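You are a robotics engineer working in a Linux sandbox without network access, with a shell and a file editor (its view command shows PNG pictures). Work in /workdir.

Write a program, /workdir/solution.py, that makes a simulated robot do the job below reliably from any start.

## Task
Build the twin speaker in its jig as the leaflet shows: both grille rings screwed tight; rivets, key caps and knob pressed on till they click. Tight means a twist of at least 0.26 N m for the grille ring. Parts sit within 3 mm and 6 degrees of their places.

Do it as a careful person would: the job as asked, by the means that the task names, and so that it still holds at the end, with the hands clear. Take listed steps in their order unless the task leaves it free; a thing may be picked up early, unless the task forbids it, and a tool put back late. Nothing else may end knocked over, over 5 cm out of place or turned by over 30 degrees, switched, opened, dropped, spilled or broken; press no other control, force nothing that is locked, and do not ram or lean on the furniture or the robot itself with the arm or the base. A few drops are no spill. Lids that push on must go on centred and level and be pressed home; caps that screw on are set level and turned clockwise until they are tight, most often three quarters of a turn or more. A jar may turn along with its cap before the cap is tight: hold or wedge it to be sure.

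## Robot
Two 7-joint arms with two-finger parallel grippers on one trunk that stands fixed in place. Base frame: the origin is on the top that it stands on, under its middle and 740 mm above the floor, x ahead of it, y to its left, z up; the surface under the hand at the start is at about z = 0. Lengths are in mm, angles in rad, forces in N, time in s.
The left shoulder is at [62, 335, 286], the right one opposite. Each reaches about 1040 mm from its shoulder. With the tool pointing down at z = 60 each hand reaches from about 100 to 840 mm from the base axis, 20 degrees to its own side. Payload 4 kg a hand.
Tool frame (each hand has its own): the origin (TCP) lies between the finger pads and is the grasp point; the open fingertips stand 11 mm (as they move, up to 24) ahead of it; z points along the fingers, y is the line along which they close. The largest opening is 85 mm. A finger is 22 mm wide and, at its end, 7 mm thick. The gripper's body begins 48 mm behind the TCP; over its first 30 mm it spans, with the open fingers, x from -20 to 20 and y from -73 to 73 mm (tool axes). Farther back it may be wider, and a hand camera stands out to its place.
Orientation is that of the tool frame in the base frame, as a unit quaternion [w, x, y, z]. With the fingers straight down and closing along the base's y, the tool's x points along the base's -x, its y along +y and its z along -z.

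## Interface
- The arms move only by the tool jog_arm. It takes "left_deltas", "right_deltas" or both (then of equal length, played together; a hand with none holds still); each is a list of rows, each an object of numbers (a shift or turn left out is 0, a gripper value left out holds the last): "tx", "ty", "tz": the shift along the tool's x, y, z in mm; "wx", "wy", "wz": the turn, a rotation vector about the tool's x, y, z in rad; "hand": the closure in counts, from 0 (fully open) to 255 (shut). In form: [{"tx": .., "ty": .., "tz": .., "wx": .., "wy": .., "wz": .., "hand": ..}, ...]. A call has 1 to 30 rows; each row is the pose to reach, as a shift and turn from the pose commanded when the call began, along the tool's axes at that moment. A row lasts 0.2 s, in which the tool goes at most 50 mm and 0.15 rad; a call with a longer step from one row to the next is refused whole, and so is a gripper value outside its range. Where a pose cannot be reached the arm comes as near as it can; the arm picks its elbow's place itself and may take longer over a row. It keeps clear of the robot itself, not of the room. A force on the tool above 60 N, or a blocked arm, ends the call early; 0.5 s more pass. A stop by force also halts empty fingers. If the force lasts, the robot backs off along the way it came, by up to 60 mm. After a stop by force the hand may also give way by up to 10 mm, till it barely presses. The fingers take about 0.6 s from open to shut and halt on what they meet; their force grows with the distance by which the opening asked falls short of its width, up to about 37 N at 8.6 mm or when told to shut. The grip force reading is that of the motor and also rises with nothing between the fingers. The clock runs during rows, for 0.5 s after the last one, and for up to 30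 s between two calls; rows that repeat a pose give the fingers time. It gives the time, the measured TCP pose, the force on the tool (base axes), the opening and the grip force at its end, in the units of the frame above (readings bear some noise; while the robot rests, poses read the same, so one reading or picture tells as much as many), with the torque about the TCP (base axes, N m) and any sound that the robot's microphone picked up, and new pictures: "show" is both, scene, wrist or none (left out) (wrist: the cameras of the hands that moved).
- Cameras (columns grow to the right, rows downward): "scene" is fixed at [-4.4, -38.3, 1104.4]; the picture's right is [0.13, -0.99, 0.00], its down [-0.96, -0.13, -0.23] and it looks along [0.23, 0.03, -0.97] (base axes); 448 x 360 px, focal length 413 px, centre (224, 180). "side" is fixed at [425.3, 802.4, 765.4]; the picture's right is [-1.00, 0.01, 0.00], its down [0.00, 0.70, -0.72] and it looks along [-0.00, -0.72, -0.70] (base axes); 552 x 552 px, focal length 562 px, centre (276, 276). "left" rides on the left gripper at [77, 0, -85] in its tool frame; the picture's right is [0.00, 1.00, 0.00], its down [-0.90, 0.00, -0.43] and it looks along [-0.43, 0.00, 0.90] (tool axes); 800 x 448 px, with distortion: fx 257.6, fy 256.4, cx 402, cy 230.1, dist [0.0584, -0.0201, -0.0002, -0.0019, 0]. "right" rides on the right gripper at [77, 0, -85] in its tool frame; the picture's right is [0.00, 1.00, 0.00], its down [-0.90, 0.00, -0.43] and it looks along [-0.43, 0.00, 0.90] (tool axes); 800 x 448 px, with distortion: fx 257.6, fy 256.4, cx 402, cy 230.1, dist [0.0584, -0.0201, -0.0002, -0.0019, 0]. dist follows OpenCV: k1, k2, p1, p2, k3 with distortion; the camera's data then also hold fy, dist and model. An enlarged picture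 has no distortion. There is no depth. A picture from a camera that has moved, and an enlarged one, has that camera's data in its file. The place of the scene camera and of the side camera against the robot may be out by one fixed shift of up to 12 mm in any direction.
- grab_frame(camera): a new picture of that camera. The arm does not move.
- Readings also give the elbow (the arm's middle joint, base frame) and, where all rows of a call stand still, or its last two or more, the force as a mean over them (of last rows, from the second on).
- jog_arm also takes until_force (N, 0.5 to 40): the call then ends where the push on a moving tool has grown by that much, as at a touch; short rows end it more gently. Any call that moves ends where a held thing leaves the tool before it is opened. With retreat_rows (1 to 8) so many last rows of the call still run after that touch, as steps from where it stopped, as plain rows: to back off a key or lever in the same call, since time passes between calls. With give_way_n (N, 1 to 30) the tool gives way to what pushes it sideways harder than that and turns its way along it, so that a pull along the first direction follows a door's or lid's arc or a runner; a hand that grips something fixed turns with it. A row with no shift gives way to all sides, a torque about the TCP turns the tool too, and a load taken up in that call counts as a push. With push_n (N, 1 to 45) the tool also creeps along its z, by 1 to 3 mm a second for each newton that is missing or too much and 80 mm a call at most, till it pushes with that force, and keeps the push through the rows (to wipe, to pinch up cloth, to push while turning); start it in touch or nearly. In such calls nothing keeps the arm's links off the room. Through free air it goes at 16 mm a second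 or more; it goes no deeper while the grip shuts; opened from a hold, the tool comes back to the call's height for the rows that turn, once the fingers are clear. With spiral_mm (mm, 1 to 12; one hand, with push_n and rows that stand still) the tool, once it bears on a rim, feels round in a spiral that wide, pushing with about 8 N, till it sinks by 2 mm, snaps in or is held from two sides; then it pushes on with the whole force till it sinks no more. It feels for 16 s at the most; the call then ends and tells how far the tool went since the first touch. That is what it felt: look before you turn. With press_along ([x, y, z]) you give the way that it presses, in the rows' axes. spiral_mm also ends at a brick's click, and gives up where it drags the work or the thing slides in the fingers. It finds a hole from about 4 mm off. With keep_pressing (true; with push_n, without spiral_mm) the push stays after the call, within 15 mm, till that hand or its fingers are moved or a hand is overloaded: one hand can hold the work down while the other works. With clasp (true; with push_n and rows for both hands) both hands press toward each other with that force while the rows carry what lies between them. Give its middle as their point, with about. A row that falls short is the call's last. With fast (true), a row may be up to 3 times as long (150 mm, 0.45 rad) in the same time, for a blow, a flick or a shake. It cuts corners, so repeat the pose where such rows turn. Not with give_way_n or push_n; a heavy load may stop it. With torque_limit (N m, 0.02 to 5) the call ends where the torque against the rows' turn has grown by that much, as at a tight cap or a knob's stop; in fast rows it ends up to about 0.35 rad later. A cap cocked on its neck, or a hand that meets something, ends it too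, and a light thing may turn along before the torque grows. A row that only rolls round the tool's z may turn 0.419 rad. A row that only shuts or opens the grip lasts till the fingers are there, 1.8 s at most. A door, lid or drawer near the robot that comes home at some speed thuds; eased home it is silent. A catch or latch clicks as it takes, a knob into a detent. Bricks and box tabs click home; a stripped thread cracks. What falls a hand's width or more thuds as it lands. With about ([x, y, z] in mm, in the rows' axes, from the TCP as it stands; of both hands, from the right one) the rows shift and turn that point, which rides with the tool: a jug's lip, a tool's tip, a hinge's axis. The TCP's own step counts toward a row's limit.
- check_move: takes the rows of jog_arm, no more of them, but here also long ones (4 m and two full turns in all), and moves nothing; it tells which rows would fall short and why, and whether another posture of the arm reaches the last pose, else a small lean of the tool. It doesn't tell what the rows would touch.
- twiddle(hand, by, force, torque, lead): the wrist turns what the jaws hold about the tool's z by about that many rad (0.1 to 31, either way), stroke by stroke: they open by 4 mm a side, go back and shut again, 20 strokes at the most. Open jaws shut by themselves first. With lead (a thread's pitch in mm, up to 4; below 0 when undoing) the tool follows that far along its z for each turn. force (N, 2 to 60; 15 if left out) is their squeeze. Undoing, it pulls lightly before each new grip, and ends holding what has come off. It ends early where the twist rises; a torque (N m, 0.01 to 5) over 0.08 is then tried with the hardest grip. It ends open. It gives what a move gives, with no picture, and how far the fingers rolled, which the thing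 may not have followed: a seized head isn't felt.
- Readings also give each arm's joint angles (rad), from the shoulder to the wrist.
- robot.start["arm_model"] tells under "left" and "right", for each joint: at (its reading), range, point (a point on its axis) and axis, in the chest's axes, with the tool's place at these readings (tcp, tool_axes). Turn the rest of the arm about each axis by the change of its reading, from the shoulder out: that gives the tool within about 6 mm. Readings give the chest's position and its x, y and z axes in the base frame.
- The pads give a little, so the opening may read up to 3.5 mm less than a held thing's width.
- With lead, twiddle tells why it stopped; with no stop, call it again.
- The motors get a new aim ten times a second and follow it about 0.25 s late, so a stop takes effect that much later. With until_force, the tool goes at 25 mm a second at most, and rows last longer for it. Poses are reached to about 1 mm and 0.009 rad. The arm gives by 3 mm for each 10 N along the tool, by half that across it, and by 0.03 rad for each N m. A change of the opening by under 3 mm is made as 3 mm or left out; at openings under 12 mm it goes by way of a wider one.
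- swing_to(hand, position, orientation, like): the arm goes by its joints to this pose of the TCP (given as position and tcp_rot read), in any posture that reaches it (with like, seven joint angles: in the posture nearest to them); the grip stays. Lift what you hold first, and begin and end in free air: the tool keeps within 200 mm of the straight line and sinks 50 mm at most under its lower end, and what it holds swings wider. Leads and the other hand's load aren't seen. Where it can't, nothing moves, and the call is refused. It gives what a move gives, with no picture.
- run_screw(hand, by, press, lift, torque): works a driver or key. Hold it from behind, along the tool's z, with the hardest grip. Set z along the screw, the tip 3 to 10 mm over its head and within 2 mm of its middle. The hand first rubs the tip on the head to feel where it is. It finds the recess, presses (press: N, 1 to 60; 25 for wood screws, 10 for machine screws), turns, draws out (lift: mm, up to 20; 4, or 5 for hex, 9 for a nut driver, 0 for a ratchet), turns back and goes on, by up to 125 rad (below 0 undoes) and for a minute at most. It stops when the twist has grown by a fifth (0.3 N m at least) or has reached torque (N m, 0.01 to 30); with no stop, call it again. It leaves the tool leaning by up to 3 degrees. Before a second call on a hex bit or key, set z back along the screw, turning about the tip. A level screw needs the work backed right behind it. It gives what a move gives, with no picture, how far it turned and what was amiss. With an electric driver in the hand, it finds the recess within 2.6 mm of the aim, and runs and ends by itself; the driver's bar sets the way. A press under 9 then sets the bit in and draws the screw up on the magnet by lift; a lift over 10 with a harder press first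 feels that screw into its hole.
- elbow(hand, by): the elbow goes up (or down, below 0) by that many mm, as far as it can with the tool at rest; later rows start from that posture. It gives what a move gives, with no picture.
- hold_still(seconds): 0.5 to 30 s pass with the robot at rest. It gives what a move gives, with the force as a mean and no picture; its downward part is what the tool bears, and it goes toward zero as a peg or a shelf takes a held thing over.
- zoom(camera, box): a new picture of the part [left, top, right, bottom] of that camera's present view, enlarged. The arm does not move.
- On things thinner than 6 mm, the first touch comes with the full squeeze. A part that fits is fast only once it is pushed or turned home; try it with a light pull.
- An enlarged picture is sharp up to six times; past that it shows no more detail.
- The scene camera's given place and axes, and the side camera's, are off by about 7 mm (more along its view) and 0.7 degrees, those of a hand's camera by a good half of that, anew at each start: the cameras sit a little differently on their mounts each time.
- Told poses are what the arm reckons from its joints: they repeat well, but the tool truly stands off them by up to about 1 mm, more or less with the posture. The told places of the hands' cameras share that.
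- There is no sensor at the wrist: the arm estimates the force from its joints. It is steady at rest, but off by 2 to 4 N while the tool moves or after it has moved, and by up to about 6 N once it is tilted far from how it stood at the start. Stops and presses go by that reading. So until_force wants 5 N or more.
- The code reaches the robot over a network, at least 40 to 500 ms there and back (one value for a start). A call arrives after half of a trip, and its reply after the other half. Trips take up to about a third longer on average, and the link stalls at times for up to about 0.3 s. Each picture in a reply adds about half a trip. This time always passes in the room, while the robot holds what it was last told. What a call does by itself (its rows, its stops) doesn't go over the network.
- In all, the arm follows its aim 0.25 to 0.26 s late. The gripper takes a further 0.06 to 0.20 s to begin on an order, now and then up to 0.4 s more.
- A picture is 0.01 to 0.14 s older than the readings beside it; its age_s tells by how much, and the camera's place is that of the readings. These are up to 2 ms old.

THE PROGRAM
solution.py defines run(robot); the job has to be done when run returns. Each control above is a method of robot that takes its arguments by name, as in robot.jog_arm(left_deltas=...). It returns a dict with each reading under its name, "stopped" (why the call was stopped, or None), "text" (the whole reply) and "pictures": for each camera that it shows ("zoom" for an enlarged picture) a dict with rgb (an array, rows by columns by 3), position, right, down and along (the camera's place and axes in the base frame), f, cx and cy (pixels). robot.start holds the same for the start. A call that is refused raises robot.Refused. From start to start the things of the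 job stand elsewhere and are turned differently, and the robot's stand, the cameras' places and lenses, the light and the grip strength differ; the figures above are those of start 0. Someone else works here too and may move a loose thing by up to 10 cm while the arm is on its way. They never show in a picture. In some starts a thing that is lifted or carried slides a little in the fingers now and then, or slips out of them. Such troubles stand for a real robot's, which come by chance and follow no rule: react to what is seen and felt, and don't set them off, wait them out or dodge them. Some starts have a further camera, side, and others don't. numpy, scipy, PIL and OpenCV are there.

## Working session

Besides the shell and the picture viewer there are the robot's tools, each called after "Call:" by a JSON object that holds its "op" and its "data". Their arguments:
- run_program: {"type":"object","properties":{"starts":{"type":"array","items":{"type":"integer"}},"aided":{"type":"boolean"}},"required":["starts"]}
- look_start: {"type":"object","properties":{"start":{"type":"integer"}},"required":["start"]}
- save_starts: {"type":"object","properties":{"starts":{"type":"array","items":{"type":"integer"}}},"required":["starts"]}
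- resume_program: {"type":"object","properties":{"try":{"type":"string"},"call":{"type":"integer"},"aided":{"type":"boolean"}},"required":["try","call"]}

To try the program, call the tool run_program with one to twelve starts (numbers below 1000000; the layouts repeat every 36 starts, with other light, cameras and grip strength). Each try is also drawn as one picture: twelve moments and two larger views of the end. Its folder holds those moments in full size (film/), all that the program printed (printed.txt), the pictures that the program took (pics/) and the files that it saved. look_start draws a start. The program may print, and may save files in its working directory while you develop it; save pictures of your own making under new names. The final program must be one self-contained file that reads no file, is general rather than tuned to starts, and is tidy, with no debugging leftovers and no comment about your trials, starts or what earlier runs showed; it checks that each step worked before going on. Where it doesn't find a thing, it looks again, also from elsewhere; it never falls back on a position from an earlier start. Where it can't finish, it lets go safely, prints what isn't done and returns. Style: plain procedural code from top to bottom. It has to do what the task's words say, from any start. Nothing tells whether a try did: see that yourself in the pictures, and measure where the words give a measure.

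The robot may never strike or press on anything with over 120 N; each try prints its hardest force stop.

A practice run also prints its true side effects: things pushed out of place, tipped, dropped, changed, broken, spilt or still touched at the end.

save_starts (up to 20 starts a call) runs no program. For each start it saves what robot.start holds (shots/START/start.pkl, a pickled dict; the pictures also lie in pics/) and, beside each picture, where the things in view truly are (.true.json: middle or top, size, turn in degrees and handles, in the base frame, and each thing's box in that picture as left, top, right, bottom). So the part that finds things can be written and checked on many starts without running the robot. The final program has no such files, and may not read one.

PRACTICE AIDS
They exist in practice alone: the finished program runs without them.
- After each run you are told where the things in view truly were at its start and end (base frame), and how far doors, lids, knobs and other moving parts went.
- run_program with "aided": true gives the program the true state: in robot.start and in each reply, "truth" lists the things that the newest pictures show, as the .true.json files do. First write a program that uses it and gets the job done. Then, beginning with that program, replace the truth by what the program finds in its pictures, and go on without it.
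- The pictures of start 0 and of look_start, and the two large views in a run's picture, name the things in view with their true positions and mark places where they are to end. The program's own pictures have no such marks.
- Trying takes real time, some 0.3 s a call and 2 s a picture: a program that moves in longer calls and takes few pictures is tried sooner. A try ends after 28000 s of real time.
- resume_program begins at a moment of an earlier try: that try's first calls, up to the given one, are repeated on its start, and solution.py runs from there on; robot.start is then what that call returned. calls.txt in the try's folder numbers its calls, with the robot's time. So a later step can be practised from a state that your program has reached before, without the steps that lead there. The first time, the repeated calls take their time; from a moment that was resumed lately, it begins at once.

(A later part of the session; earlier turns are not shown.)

```bash
cd /workdir && ls && ls runs | tail -20 && wc -l src/*.py && cat build.sh && cat lg.py
```

```text
ba.py
ba0.pkl
ba1.pkl
ba2.py
ba3.py
ba4.pkl
ba4.py
ba5.py
ba_cam.pkl
ba_tool.pkl
build.sh
cal0.pkl
cal17.pkl
cal18.pkl
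cal22.pkl
cal31.pkl
cal34.pkl
cal4.pkl
cal6.pkl
dbg.py
dev.py
dev2.py
ed.py
lg.py
lib0.py
log.txt
mont.py
o1.txt
o2.txt
ortho.py
pfit.py
pics
runs
sh.py
shots
solution.py
src
src_old1
src_old2
src_old3
src_old4
start0
stats.py
t1.py
t10.py
t11.py
t12.py
t13.py
t14.py
t15.py
t16.py
t17.py
t18.py
t19.py
t2.py
t20.py
t21.py
t22.py
t23.py
t24.py
t25.py
t26.py
t27.py
t28.py
t29.py
t3.py
t30.py
t31.py
t32.py
t33.py
t34.py
t35.py
t36.py
t37.py
t38.py
t39.py
t4.py
t40.py
t5.py
t6.py
t7.py
t8.py
t9.py
tri.py
v
x0.py
x1.py
x2.py
x3.py
x4.py
x5.py
x6.py
xd.py
xx.py
024_start8
024_start9
025_start9
026_start11
026_start12
026_start13
026_start14
026_start15
026_start16
027_start16
028_start19
028_start20
029_start15
029_start20
029_start21
029_start23
029_start24
029_start25
029_start26
029_start27
  321 src/a_core.py
  105 src/b_parts.py
  286 src/c_motion.py
  112 src/d_look.py
  215 src/e_find.py
  169 src/e_lost.py
  170 src/f_plan.py
  162 src/g_hand.py
  154 src/h_build.py
  179 src/i_job.py
 1873 total
#!/bin/bash
# build.sh x.py [checkpoint.pkl] : test build
cat src/*.py dbg.py > solution.py
if [ -n "$2" ]; then python3 -c "
import base64,zlib,pickle,sys
b=open('$2','rb').read(); print('BLOB =',repr(base64.b64encode(zlib.compress(b)).decode())); print('resume at call',pickle.loads(b)[0],file=sys.stderr)" >> solution.py; fi
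cat $1 >> solution.py
cd /tmp && python3 -c "exec(open('/workdir/solution.py').read())"
import sys,glob,re
run,pat=sys.argv[1],(sys.argv[2] if len(sys.argv)>2 else '.')
lo,hi=(int(sys.argv[3]),int(sys.argv[4])) if len(sys.argv)>4 else (0,99999)
for d in sorted(glob.glob(f'runs/{run}*')):
    print('==',d)
    for l in open(d+'/log.txt'):
        m=re.match(r'\[\d+ #(\d+)\] *',l)
        if not m: print(l.rstrip()[:200]); continue
        if lo<=int(m[1])<=hi and re.search(pat,l):
            l=m[1]+' '+l[m.end():].rstrip()
            l=re.sub(r' +',' ',l).replace('[ ','[').replace(' ]',']').replace('the commanded pose is now the measured one','')
            if 'UNTIL' in l and 'heard' not in l: continue
            print(l[:int(sys.argv[5]) if len(sys.argv)>5 else 210])
```

```bash
cd /workdir && cat src/a_core.py src/b_parts.py src/c_motion.py
```

```text
from itertools import chain, islice, product

import cv2
import numpy as np
from scipy.optimize import least_squares
from scipy.spatial import ConvexHull
from scipy.spatial.transform import Rotation

# ---------------------------------------------------------------- poses
# A pose is a 4 x 4 matrix; lengths are in mm.

X, Y, Z = np.eye(3)


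def pose_of(rotation=None, position=(0, 0, 0)):
    pose = np.eye(4)
    if rotation is not None:
        pose[:3, :3] = rotation
    pose[:3, 3] = position
    return pose


def shift(x, y, z):
    return pose_of(None, (x, y, z))


def turn(vector):
    return pose_of(Rotation.from_rotvec(vector).as_matrix())


def flat_pose(x, y, z, yaw):
    return shift(x, y, z) @ turn(Z * yaw)


def inverse(pose):
    return pose_of(pose[:3, :3].T, -pose[:3, :3].T @ pose[:3, 3])


def apply(pose, points):
    return np.asarray(points, float) @ pose[:3, :3].T + pose[:3, 3]


def rotvec(pose):
    return Rotation.from_matrix(pose[:3, :3]).as_rotvec()


def yaw_of(pose):
    return np.arctan2(pose[1, 0], pose[0, 0])


def tilt_of(pose):
    return np.arccos(np.clip(pose[2, 2], -1, 1))


def wrap(angle, period=2 * np.pi):
    return (angle + period / 2) % period - period / 2


def unit(vector):
    return vector / np.maximum(np.linalg.norm(vector, axis=-1, keepdims=True), 1e-9)


def nudged(pose, twist):
    """The pose shifted and turned along its own axes."""
    return pose @ shift(*twist[:3]) @ turn(twist[3:])


# ---------------------------------------------------------------- shapes
# A shape is a set of convex solids, with outlines drawn on them.

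def circle(radius, z, x=0.0, y=0.0, count=40):
    angles = np.arange(count) * 2 * np.pi / count
    return np.stack([x + radius * np.cos(angles), y + radius * np.sin(angles), np.full(count, float(z))], 1)


def rectangle(half_x, half_y, z, x=0.0, y=0.0):
    return np.array([[x + half_x * i, y + half_y * j, z] for i, j in ((1, 1), (-1, 1), (-1, -1), (1, -1))], float)


def lathe(profile, x=0.0, y=0.0, count=40):
    return np.vstack([circle(radius, z, x, y, count) for radius, z in profile])


def block(half_x, half_y, bottom, top, x=0.0, y=0.0):
    return np.vstack([rectangle(half_x, half_y, bottom, x, y), rectangle(half_x, half_y, top, x, y)])


def rounded_block(half_x, half_y, bottom, top, radius):
    ball = np.vstack([circle(np.cos(a), np.sin(a), count=12) for a in np.linspace(-1.45, 1.45, 7)]) * radius
    corners = block(half_x - radius, half_y - radius, bottom + radius, top - radius)
    middle = corners.mean(0)
    return np.vstack([c + ball[np.all(ball * (c - middle) > -1e-6, 1)] for c in corners])


def shape_of(solids, loops=(), lines=()):
    """Solids are point sets, loops closed outlines, lines single edges."""
    points, bodies, edges, first = [], [], [], 0
    for cloud in solids:
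        planes = np.unique(np.round(ConvexHull(cloud).equations, 4), axis=0)
        bodies.append((first + np.arange(len(cloud)), planes))
        points.append(cloud)
        first += len(cloud)
    for outline, closed in [(loop, True) for loop in loops] + [(line, False) for line in lines]:
        index = first + np.arange(len(outline))
        pairs = np.stack([index, np.roll(index, -1)], 1)
        edges.append(pairs if closed else pairs[:-1])
        points.append(np.asarray(outline, float))
        first += len(outline)
    return {"points": np.vstack(points), "bodies": bodies, "edges": edges}


def joined(pieces):
    """One shape made of (shape, pose) pairs."""
    whole, first = {"points": np.vstack([apply(pose, shape["points"]) for shape, pose in pieces]), "bodies": [], "edges": []}, 0
    for shape, pose in pieces:
        whole["bodies"] += [(index + first, planes @ inverse(pose)) for index, planes in shape["bodies"]]
        whole["edges"] += [pairs + first for pairs in shape["edges"]]
        first += len(shape["points"])
    return whole


# ---------------------------------------------------------------- pictures

def project(view, points):
    local = apply(inverse(view["pose"]), points)
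    depth = np.maximum(local[..., 2], 1.0)
    x, y = local[..., 0] / depth, local[..., 1] / depth
    if view["dist"] is not None:
        k1, k2, p1, p2, _ = view["dist"]
        r2 = np.minimum(x * x + y * y, 4.0)
        gain = 1 + k1 * r2 + k2 * r2 * r2
        x, y = x * gain + 2 * p1 * x * y + p2 * (r2 + 2 * x * x), y * gain + p1 * (r2 + 2 * y * y) + 2 * p2 * x * y
    return np.stack([view["cx"] + view["f"] * x, view["cy"] + view["fy"] * y], -1)


def sample(image, pixels):
    grid = np.asarray(pixels, np.float32)
    flat = grid.reshape(-1, 2)
    padded = np.vstack([flat, np.zeros((-len(flat) % 256, 2), np.float32)]).reshape(-1, 256, 2)
    values = cv2.remap(image, padded, None, cv2.INTER_LINEAR, borderMode=cv2.BORDER_REPLICATE)
    return values.reshape((-1,) + image.shape[2:])[:len(flat)].reshape(grid.shape[:-1] + image.shape[2:])


def in_picture(view, pixels, margin=3):
    height, width = view["rgb"].shape[:2]
    return np.all((pixels > margin) & (pixels < [width - 1 - margin, height - 1 - margin]), -1)


def gradients(view):
    """Colour gradients in units of the picture's grain."""
    memo = view["memo"]
    if "gradients" not in memo:
        image = cv2.GaussianBlur(np.sqrt(view["rgb"].astype(np.float32) + 8), (0, 0), 1.2)
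        across, down = cv2.Sobel(image, cv2.CV_32F, 1, 0), cv2.Sobel(image, cv2.CV_32F, 0, 1)
        grain = max(np.percentile(np.sqrt((across ** 2 + down ** 2).sum(2)), 40), 0.06)
        memo["gradients"] = across / grain, down / grain
    return memo["gradients"]


def edge_strength(across, down, normals):
    """How clearly, from 0 to 1, an edge with these normals shows."""
    nx, ny = normals[..., :1], normals[..., 1:]
    square = ((across * nx + down * ny) ** 2).sum(-1) - 2 * ((across * ny - down * nx) ** 2).sum(-1)
    return np.sqrt(np.maximum(square, 0))


def hidden(shape, points, eye, slack=0.25):
    """Which points (in the shape's frame) lie behind one of its solids, seen from the eye."""
    covered = np.zeros(len(points), bool)
    rays = eye - points
    squares = (rays ** 2).sum(1)
    for index, planes in shape["bodies"]:
        cloud = shape["points"][index]
        middle = (cloud.min(0) + cloud.max(0)) / 2
        reach = np.linalg.norm(cloud - middle, axis=1).max() + max(-slack, 0)
        along = np.clip(((middle - points) * rays).sum(1) / squares, 0, 1)
        near = np.flatnonzero(~covered & (np.linalg.norm(points + along[:, None] * rays - middle, axis=1) < reach))
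        if len(near):
            outside = points[near] @ planes[:, :3].T + planes[:, 3] + slack
            rate = rays[near] @ planes[:, :3].T
            rate[np.abs(rate) < 1e-9] = 1e-9
            crossing = -outside / rate
            enter = np.where(rate < 0, crossing, 0).max(1)
            leave = np.where(rate > 0, crossing, 1).min(1)
            covered[near] = np.maximum(enter, 0) < leave
    return covered


def uncovered(view, points, covers, slack=-1.0):
    """Which points (base frame) show in the picture, past the given (shape, pose) pairs."""
    seen = in_picture(view, project(view, points)) & (apply(inverse(view["pose"]), points)[:, 2] > 20)
    for shape, pose in covers:
        back = inverse(pose)
        seen[seen] = ~hidden(shape, apply(back, points[seen]), apply(back, view["pose"][:3, 3]), slack)
    return seen


def edge_points(shape, pose, view, count=500):
    """Evenly spread points on the edges of a shape that show, with their normals in the picture."""
    pixels = project(view, apply(pose, shape["points"]))
    edges = list(shape["edges"])
    for index, _ in shape["bodies"]:
        rim = index[cv2.convexHull(pixels[index].astype(np.float32), returnPoints=False)[:, 0]]
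        edges.append(np.stack([rim, np.roll(rim, -1)], 1))
    edges = np.vstack(edges)
    steps = pixels[edges[:, 1]] - pixels[edges[:, 0]]
    lengths = np.linalg.norm(steps, axis=1) + 1e-9
    ends = np.cumsum(lengths)
    marks = np.arange(0.5, ends[-1], max(ends[-1] / count, 1.5))
    which = np.searchsorted(ends, marks)
    share = (1 - (ends[which] - marks) / lengths[which])[:, None]
    points = shape["points"][edges[which, 0]] * (1 - share) + shape["points"][edges[which, 1]] * share
    normals = steps[which, ::-1] * [1, -1] / lengths[which, None]
    keep = uncovered(view, apply(pose, points), view["covers"])
    keep[keep] = ~hidden(shape, points[keep], apply(inverse(pose), view["pose"][:3, 3]))
    return points[keep], normals[keep], (edges[which][keep], share[keep])


def nearest_edges(view, pixels, normals, reach):
    """For each point the offset along its normal to the likeliest edge, and that edge's clearness."""
    offsets = np.arange(-np.ceil(reach) - 1, np.ceil(reach) + 1.1, 0.5)
    grid = pixels[:, None] + offsets[None, :, None] * normals[:, None]
    strength = edge_strength(*(sample(g, grid) for g in gradients(view)), normals[:, None])
    left, middle, right = strength[:, :-2], strength[:, 1:-1], strength[:, 2:]
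    clear = np.clip((middle - 1.5) / (middle + 3), 0, 1) * ((middle >= left) & (middle > right))
    best = np.argmax(clear * np.exp(-(offsets[1:-1] / reach) ** 2), 1)
    rows = np.arange(len(best))
    a, b, c = left[rows, best], middle[rows, best], right[rows, best]
    return offsets[1:-1][best] + 0.25 * np.clip((a - c) / np.minimum(a - 2 * b + c, -1e-6), -1, 1), clear[rows, best]


def refine(shape, pose, views, freedom, reaches=(6, 4, 3, 2, 2), count=600):
    """Fit a shape's edges to the pictures. freedom holds the likely error along and about each of its
    axes, 0 for a fixed one. Returns the pose and the share of its edges that were found."""
    free = np.flatnonzero(freedom)
    scale = np.asarray(freedom, float)[free]
    twist = np.zeros(6)
    found = 0.0
    for reach in reaches:
        current = nudged(pose, twist)
        rows, gaps, weights = [], [], []
        for view in views:
            points, normals, _ = edge_points(shape, current, view, count)
            if len(points) < 8:
                continue
            pixels = project(view, apply(current, points))
            gap, clear = nearest_edges(view, pixels, normals, reach)
            moved = [project(view, apply(nudged(pose, twist + 1e-3 * np.eye(6)[k]), points)) for k in free]
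            rows.append(np.stack([((m - pixels) * normals).sum(1) * 1e3 for m in moved], 1) * scale)
            gaps.append(gap)
            weights.append(clear)
        if not rows:
            return pose, 0.0
        rows, gaps, clear = np.vstack(rows), np.concatenate(gaps), np.concatenate(weights)
        step = np.zeros(len(free))
        for _ in range(4):
            weight = 0.1 * clear / (1 + ((gaps - rows @ step) / (0.4 * reach)) ** 2) ** 2
            step = np.linalg.solve(rows.T @ (rows * weight[:, None]) + np.eye(len(free)),
                                   rows.T @ (gaps * weight) - twist[free] / scale)
        twist[free] += step * scale
        found = np.mean((np.abs(gaps - rows @ step) < 2.0) & (clear > 0.15))
    return nudged(pose, twist), found


def edge_maps(view, blur):
    """Pictures of thin edges, one for each of 12 directions, widened by blur pixels."""
    memo = view["memo"]
    if "ridges" not in memo:
        across, down = gradients(view)
        xx, yy, xy = (across ** 2).sum(2), (down ** 2).sum(2), (across * down).sum(2)
        angle = 0.5 * np.arctan2(2 * xy, xx - yy)
        size = np.sqrt(np.sqrt((xx - yy) ** 2 + 4 * xy ** 2))
        grid = np.stack(np.meshgrid(np.arange(size.shape[1]), np.arange(size.shape[0])), -1).astype(np.float32)
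        normal = np.stack([np.cos(angle), np.sin(angle)], -1)
        ahead, behind = (cv2.remap(size, grid + side * normal, None, cv2.INTER_LINEAR) for side in (1, -1))
        memo["ridges"] = np.clip((size - 2) / (size + 3), 0, 1) * ((size >= ahead) & (size >= behind)) * view.get("novelty", 1), angle
    blur = int(max(1, round(blur)))
    if memo.get("blur") != blur:
        ridges, angle = memo["ridges"]
        kernel = cv2.getStructuringElement(cv2.MORPH_ELLIPSE, (2 * blur + 1, 2 * blur + 1))
        memo["blur"], memo["maps"] = blur, np.stack([
            cv2.GaussianBlur(cv2.dilate(ridges * (np.abs(wrap(angle - k * np.pi / 12, np.pi)) < 0.27), kernel), (0, 0), 0.6 * blur)
            for k in range(12)])
    return memo["maps"]


def edge_scores(maps, pixels, normals):
    """For each row of pixels, how well edges with these normals show there."""
    _, height, width = maps.shape
    spots = (pixels + 0.5).astype(np.int32)
    directions = np.rint(np.arctan2(normals[:, 1], normals[:, 0]) * 12 / np.pi).astype(np.int32) % 12
    index = (directions * height + np.clip(spots[..., 1], 0, height - 1)) * width + np.clip(spots[..., 0], 0, width - 1)
    return maps.ravel()[index].sum(1) / (len(normals) + 4)


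def scale_at(view, point):
    """Pixels to the mm at this point."""
    return view["f"] / max(apply(inverse(view["pose"]), point)[2], 20)


def ranked(shape, poses, views, span, step, axes=(X, Y)):
    """Slide each pose along the axes, by up to span, to where the shape's edges fit best.
    Gives (score, pose) pairs, the best first."""
    line = np.arange(-span, span + step / 2, step)
    grid = np.stack(np.meshgrid(*[line] * len(axes)), -1).reshape(-1, len(axes))
    maps = [edge_maps(view, 0.6 * step * scale_at(view, apply(poses[0], shape["points"].mean(0)))) for view in views]
    results = []
    for pose in poses:
        scores = -1e-9 * (grid ** 2).sum(1)
        for view, edges in zip(views, maps):
            points, normals, _ = edge_points(shape, pose, view, 350)
            points = apply(pose, points)
            pixels = project(view, points)
            slopes = np.stack([project(view, points + axis) - pixels for axis in axes])
            scores += edge_scores(edges, pixels + np.tensordot(grid, slopes, 1), normals) / len(views)
        results.append((scores.max(), shift(*(grid[scores.argmax()] @ np.array(axes))) @ pose))
    return sorted(results, key=lambda result: -result[0])


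def search(shape, poses, view, span, step):
    return ranked(shape, poses, [view], span, step)[0][1]


# ---------------------------------------------------------------- the kit
# Each part's frame lies under its middle, with x away from the robot once it is built in.

CORNERS = [(36, 101.1), (-36, 101.1), (-36, -101.1), (36, -101.1)]
POSTS = [(30, 31), (30, -31), (-30, 31), (-30, -31), (-12, -31)]
PINS = [(30, 31), (-12, -31)]
POCKETS = [(0, 68), (0, -68)]
COLLARS = [(0, 66.15), (0, -66.15)]
STEMS = {"red key cap": (-16, 18), "white key cap": (-16, 0), "yellow key cap": (-16, -18)}
SHAFT = (12, 0)
BORES = {"knob": 3.55, **dict.fromkeys(STEMS, 2.65)}
BLOCKS = ("felt pad", "battery pack")
PUSH_FITS = ("push rivet", *STEMS, "knob")
THREAD_PITCH, THREAD_DEPTH, TIGHTENING_TORQUE = 3.0, 4.5, 0.45
WALLS = [(1.8, 114.7, s * 47.9, 0) for s in (1, -1)] + [(49.7, 1.8, 0, s * 112.9) for s in (1, -1)]
STOPS = [(5.2, 80, s * 55.6, 0) for s in (1, -1)] + [(35, 5.1, 0, s * 120.4) for s in (1, -1)]
< truncated lines 340-398 >
...rd": 0.2, "grille ring": 0.25, "front panel": 0.6, "knob": 0.45, "white key cap": 0.55, "felt pad": 0.7}

# Ways to take each part: where (x, y), the turns of the tool, the width there, and the height of the
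# fingertips for building it in and for only moving it.
ALONG, ACROSS = (0, np.pi), (np.pi / 2, -np.pi / 2)
GRIPS = {
    "felt pad": [((0, 0), ACROSS, 46, 5.5, 2), ((0, 0), ALONG, 40, 5.5, 2)],
    "battery pack": [((7, 0), ALONG, 38, 5, 2), ((0, 0), ACROSS, 68, 5, 2)],
    "amplifier board": [((2, 0), ALONG, 52, 9.5, 7), ((0, 0), ACROSS, 53.8, 9.5, 7)],
    "front panel": [(COLLARS[0], ALONG, 48.8, 5.6, 5.6)],
    "push rivet": [((0, 0), (0,), 14, 15, 15)], "speaker driver": [((0, 0), (0,), 48, 25.8, 18)],
    "grille ring": [((0, 0), (0,), 58, 9, 3)], "knob": [((0, 0), (0,), 21.9, 4, 2)],
    **dict.fromkeys(STEMS, [((0, 0), (0,), 13.3, 2.5, 1.5)]),
}

# Parts that can be turned over from hand to hand: the width that the first hand takes, how far up from
# the part's underside its fingers reach, and how far down to it those of the second hand do.
TURNING = {"push rivet": (6, 10.3, 15), "speaker driver": (29.8, 12, 25.8), "grille ring": (58, 8, 11),
           "knob": (21.9, 7, 9.5), **dict.fromkeys(STEMS, (13.3, 4.7, 7))}

# The leaflet's steps: the part, what it goes on, and its place there.
STEPS = ([("felt pad", "housing", shift(*at, 12)) for at in POCKETS]
         + [("battery pack", "housing", shift(0, 0, 12)), ("amplifier board", "housing", shift(0, 0, 35)),
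            ("front panel", "housing", shift(0, 0, 48.2))]
         + [("push rivet", "front panel", shift(*at, -7.3)) for at in CORNERS]
         + [("speaker driver", "front panel", shift(*at, -11.6)) for at in COLLARS]
         + [("grille ring", "front panel", shift(*at, 10.2)) for at in COLLARS]
         + [(cap, "amplifier board", shift(*at, 21)) for cap, at in STEMS.items()]
         + [("knob", "amplifier board", shift(*SHAFT, 21))])


# ---------------------------------------------------------------- the robot

HANDS = ("left", "right")
SIDE = {"left": 1, "right": -1}
DOWN = turn(Y * np.pi)
UPPER_ARM, FOREARM, WRIST = 420.9, 314.4, 309.5
MOUNT = pose_of(Rotation.from_matrix([[0, -0.9015, -0.4328], [1, 0, 0], [0, -0.4328, 0.9015]]).as_matrix(), (77, 0, -85))
ROUTE_HEIGHTS = np.array([42, 60, 78, 96, 120, 150, 195, 255, 325])

cell = {}


def other(hand):
    return HANDS[hand == "left"]


def read(hand, name):
    return cell["reading"][f"{hand}_{name}"]


def tool(hand):
    w, x, y, z = read(hand, "tcp_rot")
    return pose_of(Rotation.from_quat([x, y, z, w]).as_matrix(), read(hand, "position"))


def shoulder(hand):
    return cell["shoulder"][hand]


def pointing_down(point, yaw, lean=0.0):
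    return flat_pose(*point, yaw) @ turn(Y * lean) @ DOWN


def raised(pose, by):
    return shift(0, 0, by) @ pose


def backed_off(pose, by):
    """A tool pose moved as straight up as the fingers can go past what is between them."""
    return shift(*(by * unit(Z - pose[2, 1] * pose[:3, 1]))) @ pose


def joints_for(hand, pose, spare=0.0):
    """The joint angles for a tool pose with the elbow up. None where a joint has less room left than is to be
    spared, or the arm would brush the camera post."""
    wrist = apply(pose, -WRIST * Z) - shoulder(hand)
    bend = np.arccos(np.clip((wrist @ wrist - UPPER_ARM ** 2 - FOREARM ** 2) / (2 * UPPER_ARM * FOREARM), -1, 1))
    bearing = np.arctan2(wrist[1], wrist[0])
    slope = np.arctan2(np.hypot(*wrist[:2]), wrist[2]) - np.arctan2(FOREARM * np.sin(bend), UPPER_ARM + FOREARM * np.cos(bend))
    local = (inverse(turn(Z * bearing) @ turn(Y * (slope + bend))) @ pose)[:3, :3]
    twist, nod, roll = np.arctan2(local[1, 2], local[0, 2]), np.arccos(np.clip(local[2, 2], -1, 1)), np.arctan2(-local[2, 1], local[2, 0])
    past_post = max(1.42 + SIDE[hand] * bearing, (420 - np.hypot(*wrist[:2])) / 400)
    if min(bend - 0.45, 2.52 - bend, nod - 0.15, 2 - nod, 2.8 - abs(twist), 2.88 - abs(roll), 2.4 - abs(bearing), past_post / 3) < spare:
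        return None
    return np.array([-SIDE[hand] * bearing, slope, 0, bend, SIDE[hand] * twist, nod, SIDE[hand] * roll])


def strain(joints):
    """How awkward a posture is: with the wrist rolled, the elbow straight or folded, or the arm near the post."""
    return 0.3 * joints[6] ** 2 + 2 * (joints[3] - 1.7) ** 2 + 30 * max(joints[0] - 1.1, 0)


def tool_at(hand, joints):
    pose = shift(*shoulder(hand)) @ turn(Z * -SIDE[hand] * joints[0])
    for length, nod, twist in zip((UPPER_ARM, FOREARM, WRIST), joints[1::2], joints[2::2]):
        pose = pose @ turn(Y * nod) @ flat_pose(0, 0, length, SIDE[hand] * twist)
    return pose @ turn(Z * np.pi)


def tip_of(width):
    """How far the fingertips stand ahead of the TCP at this opening."""
    return np.sqrt(57.5 ** 2 - (width / 2 - 5.7) ** 2) - 33.1


def counts_of(width):
    return float(np.interp(width, [0, 6, 12.1, 18.2, 34.9, 52.3, 85.2], [255, 240, 220, 200, 150, 100, 0]))


def note(hand, reading, aim=None):
    """Rows count from the pose last commanded, which isn't told: it is reckoned from the moves,
    and held to the mean of the readings."""
    cell["reading"] = reading
    cell["heard"] += str(reading.get("heard", ""))
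    error = np.eye(4) if aim is None else inverse(aim) @ tool(hand)
    error = np.r_[error[:3, 3], rotvec(error)]
    if aim is None or reading["stopped"] or np.linalg.norm(error * [1, 1, 1, 120, 120, 120]) > 2.5:
        cell["aim"][hand], cell["samples"][hand] = tool(hand), 0
    else:
        cell["samples"][hand] += 1
        cell["aim"][hand] = nudged(aim, error / min(cell["samples"][hand], 6))
    return reading


def move(hand, pose, width=None, pace=25.0, rests=0, **options):
    """Go straight to a pose at so many mm a row, and stay there for some more rows."""
    step = inverse(cell["aim"][hand]) @ pose
    step = np.r_[step[:3, 3], rotvec(step)]
    count = min(int(max(np.linalg.norm(step[:3]) / pace, np.linalg.norm(step[3:]) / 0.14)) + 1, 30 - rests)
    rows = [dict(zip(("tx", "ty", "tz", "wx", "wy", "wz"), map(float, step * min(k / count, 1))))
            for k in range(1, count + rests + 1)]
    if width is not None:
        rows = [dict(row, hand=counts_of(width)) for row in rows]
    return note(hand, cell["robot"].jog_arm(**{hand + "_deltas": rows}, **options), None if "push_n" in options else pose)


def set_fingers(hand, width):
    move(hand, cell["aim"][hand], width)
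    return read(hand, "width")


def swing(hand, pose):
    x, y, z, w = map(float, Rotation.from_matrix(pose[:3, :3]).as_quat())
    reading = cell["robot"].swing_to(hand=hand, position=pose[:3, 3].tolist(), orientation=[w, x, y, z],
                                     like=joints_for(hand, pose).tolist())
    cell["samples"][hand] = 1
    return note(hand, reading, pose)


# ---------------------------------------------------------------- room to move

def gripper_solids(width):
    """Wrist, cameras, palm, and each finger's links, bone and pad, as pairs of rectangles in the tool's frame."""
    tip, gap = tip_of(width), width / 2
    solids = [block(44, 44, -350, -100), block(32, 46, -125, -75, 70), block(22, 30, -135, -85, -42),
              block(30, 48, -190, -140, 65), block(38, 38, -100, -78), block(20, 73, -95, -62), block(20, 30, -62, -48)]
    for side in (1, -1):
        solids += [np.vstack([rectangle(20, 36, -62, 0, side * 36), rectangle(20, 16, tip - 48, 0, side * (gap + 16))]),
                   np.vstack([rectangle(20, 16, tip - 48, 0, side * (gap + 16)), rectangle(13, 8, tip - 37, 0, side * (gap + 8))]),
                   np.vstack([rectangle(8, 5, tip - 38, 0, side * (gap + 10)), rectangle(8, 1, tip - 4, 0, side * (gap + 7))]),
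                   block(11, 3.4, tip - 38, tip - 4, 0, side * (gap + 3.4)),
                   np.vstack([rectangle(11, 3.4, tip - 4, 0, side * (gap + 3.4)), rectangle(8, 3.4, tip, 0, side * (gap + 3.4))])]
    return solids


def gripper_points(width):
    """Points all over the gripper's surface, closest on the fingers."""
    clouds = []
    for solid in gripper_solids(width):
        corners = solid[[2, 3, 1, 0, 6, 7, 5, 4]].reshape(2, 2, 2, 3)
        spacing = np.interp(solid[:, 2].max(), [-100, -40, 0], [22, 9, 4])
        shares = [np.linspace(0, 1, int(size / spacing) + 2) for size in np.ptp(solid, axis=0)[::-1]]
        cloud = np.einsum("ai,bj,ck,ijkd->abcd", *(np.stack([1 - s, s], 1) for s in shares), corners)
        skin = np.ones(cloud.shape[:3], bool)
        skin[1:-1, 1:-1, 1:-1] = False
        clouds.append(cloud[skin])
    return np.vstack(clouds)


def robot_pieces():
    """The arms' bases and the camera post between them."""
    base = shape_of([lathe([(48, 0), (48, 200)], count=20), lathe([(62, 200), (62, 345)], count=20)])
    post = shape_of([lathe([(52, 0), (52, 70)], count=20), block(85, 32, 60, 125, -20), block(60, 35, 125, 1000, -25)])
    return [(base, shift(*shoulder(hand)[:2], 0)) for hand in HANDS] + [(post, np.eye(4))]


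def pieces_of(things):
    return [(SHAPES[thing["kind"]], thing["pose"]) for thing in things]


def known_pieces(leaving_out=None):
    return cell["room"] + pieces_of(t for t in cell["fixed"] + cell["built"] + cell["loose"] if t is not leaving_out)


def solids_of(pieces):
    """The pieces' convex solids with their bounds."""
    whole = joined(pieces)
    bounds = np.array([[whole["points"][index].min(0), whole["points"][index].max(0)] for index, _ in whole["bodies"]])
    return bounds, [planes for _, planes in whole["bodies"]]


def distances(points, solids, enough):
    """From each point to the nearest solid, as far as it is under enough; below 0 inside one."""
    bounds, planes = solids
    gaps = np.full(len(points), float(enough))
    for k in np.flatnonzero(np.all((bounds[:, 0] < points.max(0) + enough) & (bounds[:, 1] > points.min(0) - enough), 1)):
        near = np.flatnonzero(np.all((points > bounds[k, 0] - enough) & (points < bounds[k, 1] + enough), 1))
        gaps[near] = np.minimum(gaps[near], (points[near] @ planes[k][:, :3].T + planes[k][:, 3]).max(1))
    return gaps


def clearance(points, solids, enough):
    return distances(points, solids, enough).min()


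def filled(shape):
    """A shape's points, with more of them on the lines between the corners of its first solid."""
    corners = shape["points"][shape["bodies"][0][0]]
    corners = corners[::1 + len(corners) // 9]
    return np.vstack([shape["points"][::3]] + [(s * corners + (1 - s) * corners[:, None]).reshape(-1, 3) for s in (0.125, 0.25, 0.375, 0.5)])


def legs(hand, start, end, bulge):
    """The way between two poses as legs, each straight for the joints and hardly sagging. None if out of reach."""
    first, last = joints_for(hand, start, -0.1), joints_for(hand, end)
    if first is None or last is None:
        return None
    way = [tool_at(hand, first + s * (last - first)) for s in np.linspace(0, 1, 2 * int(np.abs(last - first).max() / 0.14) + 3)]
    off = (start[:3, 3] + end[:3, 3]) / 2 - way[len(way) // 2][:3, 3]
    if off[2] < 20 and np.linalg.norm(off) < bulge:
        return [way[:-1] + [end]]
    middle = shift(*off) @ way[len(way) // 2]
    if joints_for(hand, middle) is None:
        middle = raised(way[len(way) // 2], max(off[2], 0))
    halves = legs(hand, start, middle, bulge), legs(hand, middle, end, bulge)
    return halves[0] + halves[1] if all(halves) else None


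def ways(hand, start, end):
    """The ways to try between two poses: direct ones, and one that comes forward round the leaflet's side."""
    yield from filter(None, (legs(hand, start, end, bulge) for bulge in (140, 25)))
    corner = max(start, end, key=lambda pose: pose[0, 3]).copy()
    if "housing" in cell and corner[0, 3] > cell["housing"]["pose"][0, 3] + 160:
        corner[0, 3] = cell["housing"]["pose"][0, 3] + 110
        halves = legs(hand, start, corner, 25), legs(hand, corner, end, 25)
        if all(halves):
            yield halves[0] + halves[1]


def can_rise(hand, pose, by):
    """Whether the tool can go straight up from a pose, with no joint having to go round the other way."""
    low, high = joints_for(hand, pose, -0.2), joints_for(hand, raised(pose, by), -0.1)
    return low is not None and high is not None and np.abs(high - low).max() < 2


def route_to(hand, pose):
    """The lowest clear way to a pose: up, and across in legs to above it. None where there is none."""
    points, held = gripper_points(read(hand, "width"))[::3], cell["held"][hand]
    solids = solids_of(known_pieces() + [(shape_of(gripper_solids(read(other(hand), "width"))), tool(other(hand)))])
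    if held:
        points = np.vstack([points, apply(held["grip"], filled(SHAPES[held["kind"]]))])
    for room, heights in ((20, 6), (9, 6), (20, 9), (9, 9)) if held else ((32, 9), (20, 9), (9, 9)):
        starts, ends = ([raised(end, rise) for rise in np.unique(np.maximum(ROUTE_HEIGHTS[:heights] - apply(end, points)[:, 2].min(), 0))
                         if can_rise(hand, end, rise) and clearance(apply(raised(end, rise), points), solids, room) >= room]
                        for end in (tool(hand), pose))
        for start, end in sorted(product(starts, ends), key=lambda pair: pair[0][2, 3] ** 2 + pair[1][2, 3] ** 2):
            for route in ways(hand, start, end):
                if all(clearance(apply(step, points), solids, room) >= room for leg in route for step in leg):
                    return route
    return None


def arrived(hand, pose, slack):
    return np.linalg.norm(tool(hand)[:3, 3] - pose[:3, 3]) < slack


def follow(hand, leg):
    """Swing along a leg. While the robot refuses that, as it may close to its own base, jog some of the way."""
    for pose in leg[3:-1:3] + leg[-1:]:
        try:
            return not swing(hand, leg[-1])["stopped"]
        except cell["robot"].Refused:
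            if move(hand, pose)["stopped"] or not arrived(hand, pose, 12):
                return False
    return True


def travel(hand, pose):
    """Go to a pose by a clear way. Tells whether the hand got there."""
    route = route_to(hand, pose) if joints_for(hand, pose) is not None else None
    if route is None:
        return False
    rise = route[0][0][2, 3] - tool(hand)[2, 3]
    if rise > 2 and move(hand, raised(tool(hand), rise))["stopped"]:
        return False
    if not all(follow(hand, leg) for leg in route):
        return False
    if route[-1][-1][2, 3] > pose[2, 3]:
        move(hand, pose, until_force=14)
    return arrived(hand, pose, 4)


def rest_pose(hand):
    return pointing_down(shoulder(hand) * [1, 1, 0] + [340, 130 * SIDE[hand], 345], np.pi)


def park(hand):
    """Go to the rest pose. Where no way is clear, try from a little higher."""
    if arrived(hand, rest_pose(hand), 10):
        return True
    for _ in range(3):
        if travel(hand, rest_pose(hand)):
            return True
        move(hand, backed_off(tool(hand), 40), pace=10, until_force=14)
    return False
```

```bash
cd /workdir && sed -n 15,80p src/b_parts.py
```

```text
PUSH_FITS = ("push rivet", *STEMS, "knob")
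THREAD_PITCH, THREAD_DEPTH, TIGHTENING_TORQUE = 3.0, 4.5, 0.45
WALLS = [(1.8, 114.7, s * 47.9, 0) for s in (1, -1)] + [(49.7, 1.8, 0, s * 112.9) for s in (1, -1)]
STOPS = [(5.2, 80, s * 55.6, 0) for s in (1, -1)] + [(35, 5.1, 0, s * 120.4) for s in (1, -1)]
RIBS = ([(11.9, 1.1, 0, s * y) for s in (1, -1) for y in (90.5, 45.3, 21.7)]
        + [(1.1, 11.9, s * x, y) for s in (1, -1) for x, y in ((36.5, 0), (25.3, 68), (25.3, -68))])

SHAPES = {
    "housing": shape_of(
        [block(48, 113, 7, 11.9)] + [block(a, b, 6, 53.3, x, y) for a, b, x, y in WALLS]
        + [block(a, b, 12, 15, x, y) for a, b, x, y in RIBS]
        + [lathe([(8.6, 12), (8.6, 47.9)], *at, 32) for at in CORNERS]
        + [lathe([(3.9, 12), (3.9, 35)], *at, 24) for at in POSTS]
        + [lathe([(2.05, 35), (2.05, 40.7), (1.05, 42.2)], *at, 16) for at in PINS],
        [circle(radius, 47.9, *at) for at in CORNERS for radius in (8.6, 3.3)]
        + [circle(3.9, 35, *at, 24) for at in POSTS] + [rectangle(46.1, 111.1, 12)]),
    "felt pad": shape_of([rounded_block(23, 20, 0, 15.9, 3)]),
    "battery pack": shape_of([rounded_block(34, 19, 0, 19.1, 7)]),
    "amplifier board": shape_of(
        [block(37, 37, 0, 1.6), rounded_block(26.9, 26, -0.4, 20.9, 2),
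         lathe([(3.05, 20.9), (3.05, 27.4), (1.75, 28.9)], *SHAFT, 16)]
        + [lathe([(2.15, 20.9), (2.15, 25.8), (1.15, 27)], *at, 16) for at in STEMS.values()],
        [rectangle(37, 37, 1.6), circle(1.75, 28.9, *SHAFT, 16)] + [circle(2.8, 1.6, *at, 20) for at in PINS]
        + [circle(5.1, 21, *at, 24) for at in STEMS.values()]),
    "front panel": shape_of(
        [block(45.35, 110.5, 0, 4.6)] + [lathe([(24.4, 4.6), (24.4, 12.75)], *at) for at in COLLARS],
        [rectangle(45.35, 110.5, 4.6), rectangle(28.6, 27.6, 4.6)] + [circle(4, 4.6, *at, 24) for at in CORNERS]
        + [circle(radius, 12.75, *at) for at in COLLARS for radius in (24.4, 21.4)]),
    "push rivet": shape_of([lathe([(1.8, 0), (3, 1.3), (3, 12)]), lathe([(7, 12), (7, 21.2), (6.5, 22.5), (5.2, 23)])],
                           [circle(7, 12)]),
    "speaker driver": shape_of([lathe([(14.9, 0), (14.9, 12.6)]), lathe([(14.7, 12.6), (20.5, 24.3)]),
                                lathe([(23.85, 24.3), (23.85, 33.3)])], [circle(23.85, 33.3), circle(14.9, 0)]),
    "grille ring": shape_of([lathe([(28.95, 0), (28.95, 18.2), (26, 19.9)])],
                            [circle(28.95, 18.2), circle(23.9, 19.9), circle(25.3, 0)]),
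    "knob": shape_of([lathe([(10.8, 0), (10.8, 15.9), (9.65, 17.2)])], [circle(10.8, 15.9), circle(9.65, 17.2), circle(BORES["knob"], 0)]),
    "rack": shape_of([block(16, 70, 0, 15.5)],
                     [rectangle(16, 70, 15.5)] + [circle(3.6, 15.5, 0, y, 20) for y in (-54, -18, 18, 54)]),
    "jig": shape_of([block(69.3, 139.2, 0, 8.2)] + [block(a, b, 8, 23.5, x, y) for a, b, x, y in STOPS],
                    [rectangle(68.5, 138.4, 8.2)] + [rectangle(a, b, 23.5, x, y) for a, b, x, y in STOPS]
                    + [circle(4.2, 8.5, i * 59.8, j * 131.6, 16) for i in (1, -1) for j in (1, -1)]),
    "leaflet": shape_of([np.vstack([block(3, 211, 0, 2, 3), block(2, 211, 262, 265, 152)]), block(99, 207, 0, 2, 99),
                         np.vstack([block(90, 150, 0, 2, 100), block(2, 150, 190, 200, 120)])]),
    **{cap: shape_of([lathe([(6.55, 0), (6.55, 10.75), (6.2, 11.65), (5.3, 12)])], [circle(BORES[cap], 0)]) for cap in STEMS},
}

# What a part has to slip over or into, in the frame of its place.
GUIDES = {"push rivet": shape_of([], [circle(4, 11.9, count=32)]),
          "knob": shape_of([lathe([(3.05, 0), (3.05, 6.4), (1.75, 7.9)], count=24)], [circle(3.05, 6.4, count=24)]),
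          "grille ring": shape_of([lathe([(23.85, 2.5), (23.85, 11.5)])], [circle(23.85, 11.5)]),
          **dict.fromkeys(STEMS, shape_of([lathe([(2.15, 0), (2.15, 4.8), (1.15, 6)], count=24)], [circle(5.1, 0, count=24)]))}

# For each kind, in the order of looking for it: its colour, the half sizes and the height of the patch
# that it shows from above, and the turn after which it looks the same (0 for a round one).
LOOKS = {
    "housing": ("teal", 50, 115, 50, np.pi), "front panel": ("light", 45, 110, 4, np.pi), "rack": ("light", 16, 70, 14, np.pi),
    "amplifier board": ("green", 37, 37, 2, 2 * np.pi), "grille ring": ("orange", 29, 29, 16, 0),
    "battery pack": ("blue", 34, 19, 12, np.pi), "speaker driver": ("dark", 24, 24, 28, 0),
    "felt pad": ("light", 23, 20, 12, np.pi), "red key cap": ("red", 6.7, 6.7, 8, 0), "yellow key cap": ("yellow", 6.7, 6.7, 8, 0),
    "knob": ("grey", 11, 11, 16, 0), "white key cap": ("light", 6.7, 6.7, 11, 0), "push rivet": ("dark", 7, 7, 7, 0),
}

# The share of a part's outline that its colour fills, where it isn't most of it.
COLOUR_SHARES = {"amplifier board": 0.2, "grille ring": 0.25, "front panel": 0.6, "knob": 0.45, "white key cap": 0.55, "felt pad": 0.7}

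# Ways to take each part: where (x, y), the turns of the tool, the width there, and the height of the
# fingertips for building it in and for only moving it.
```

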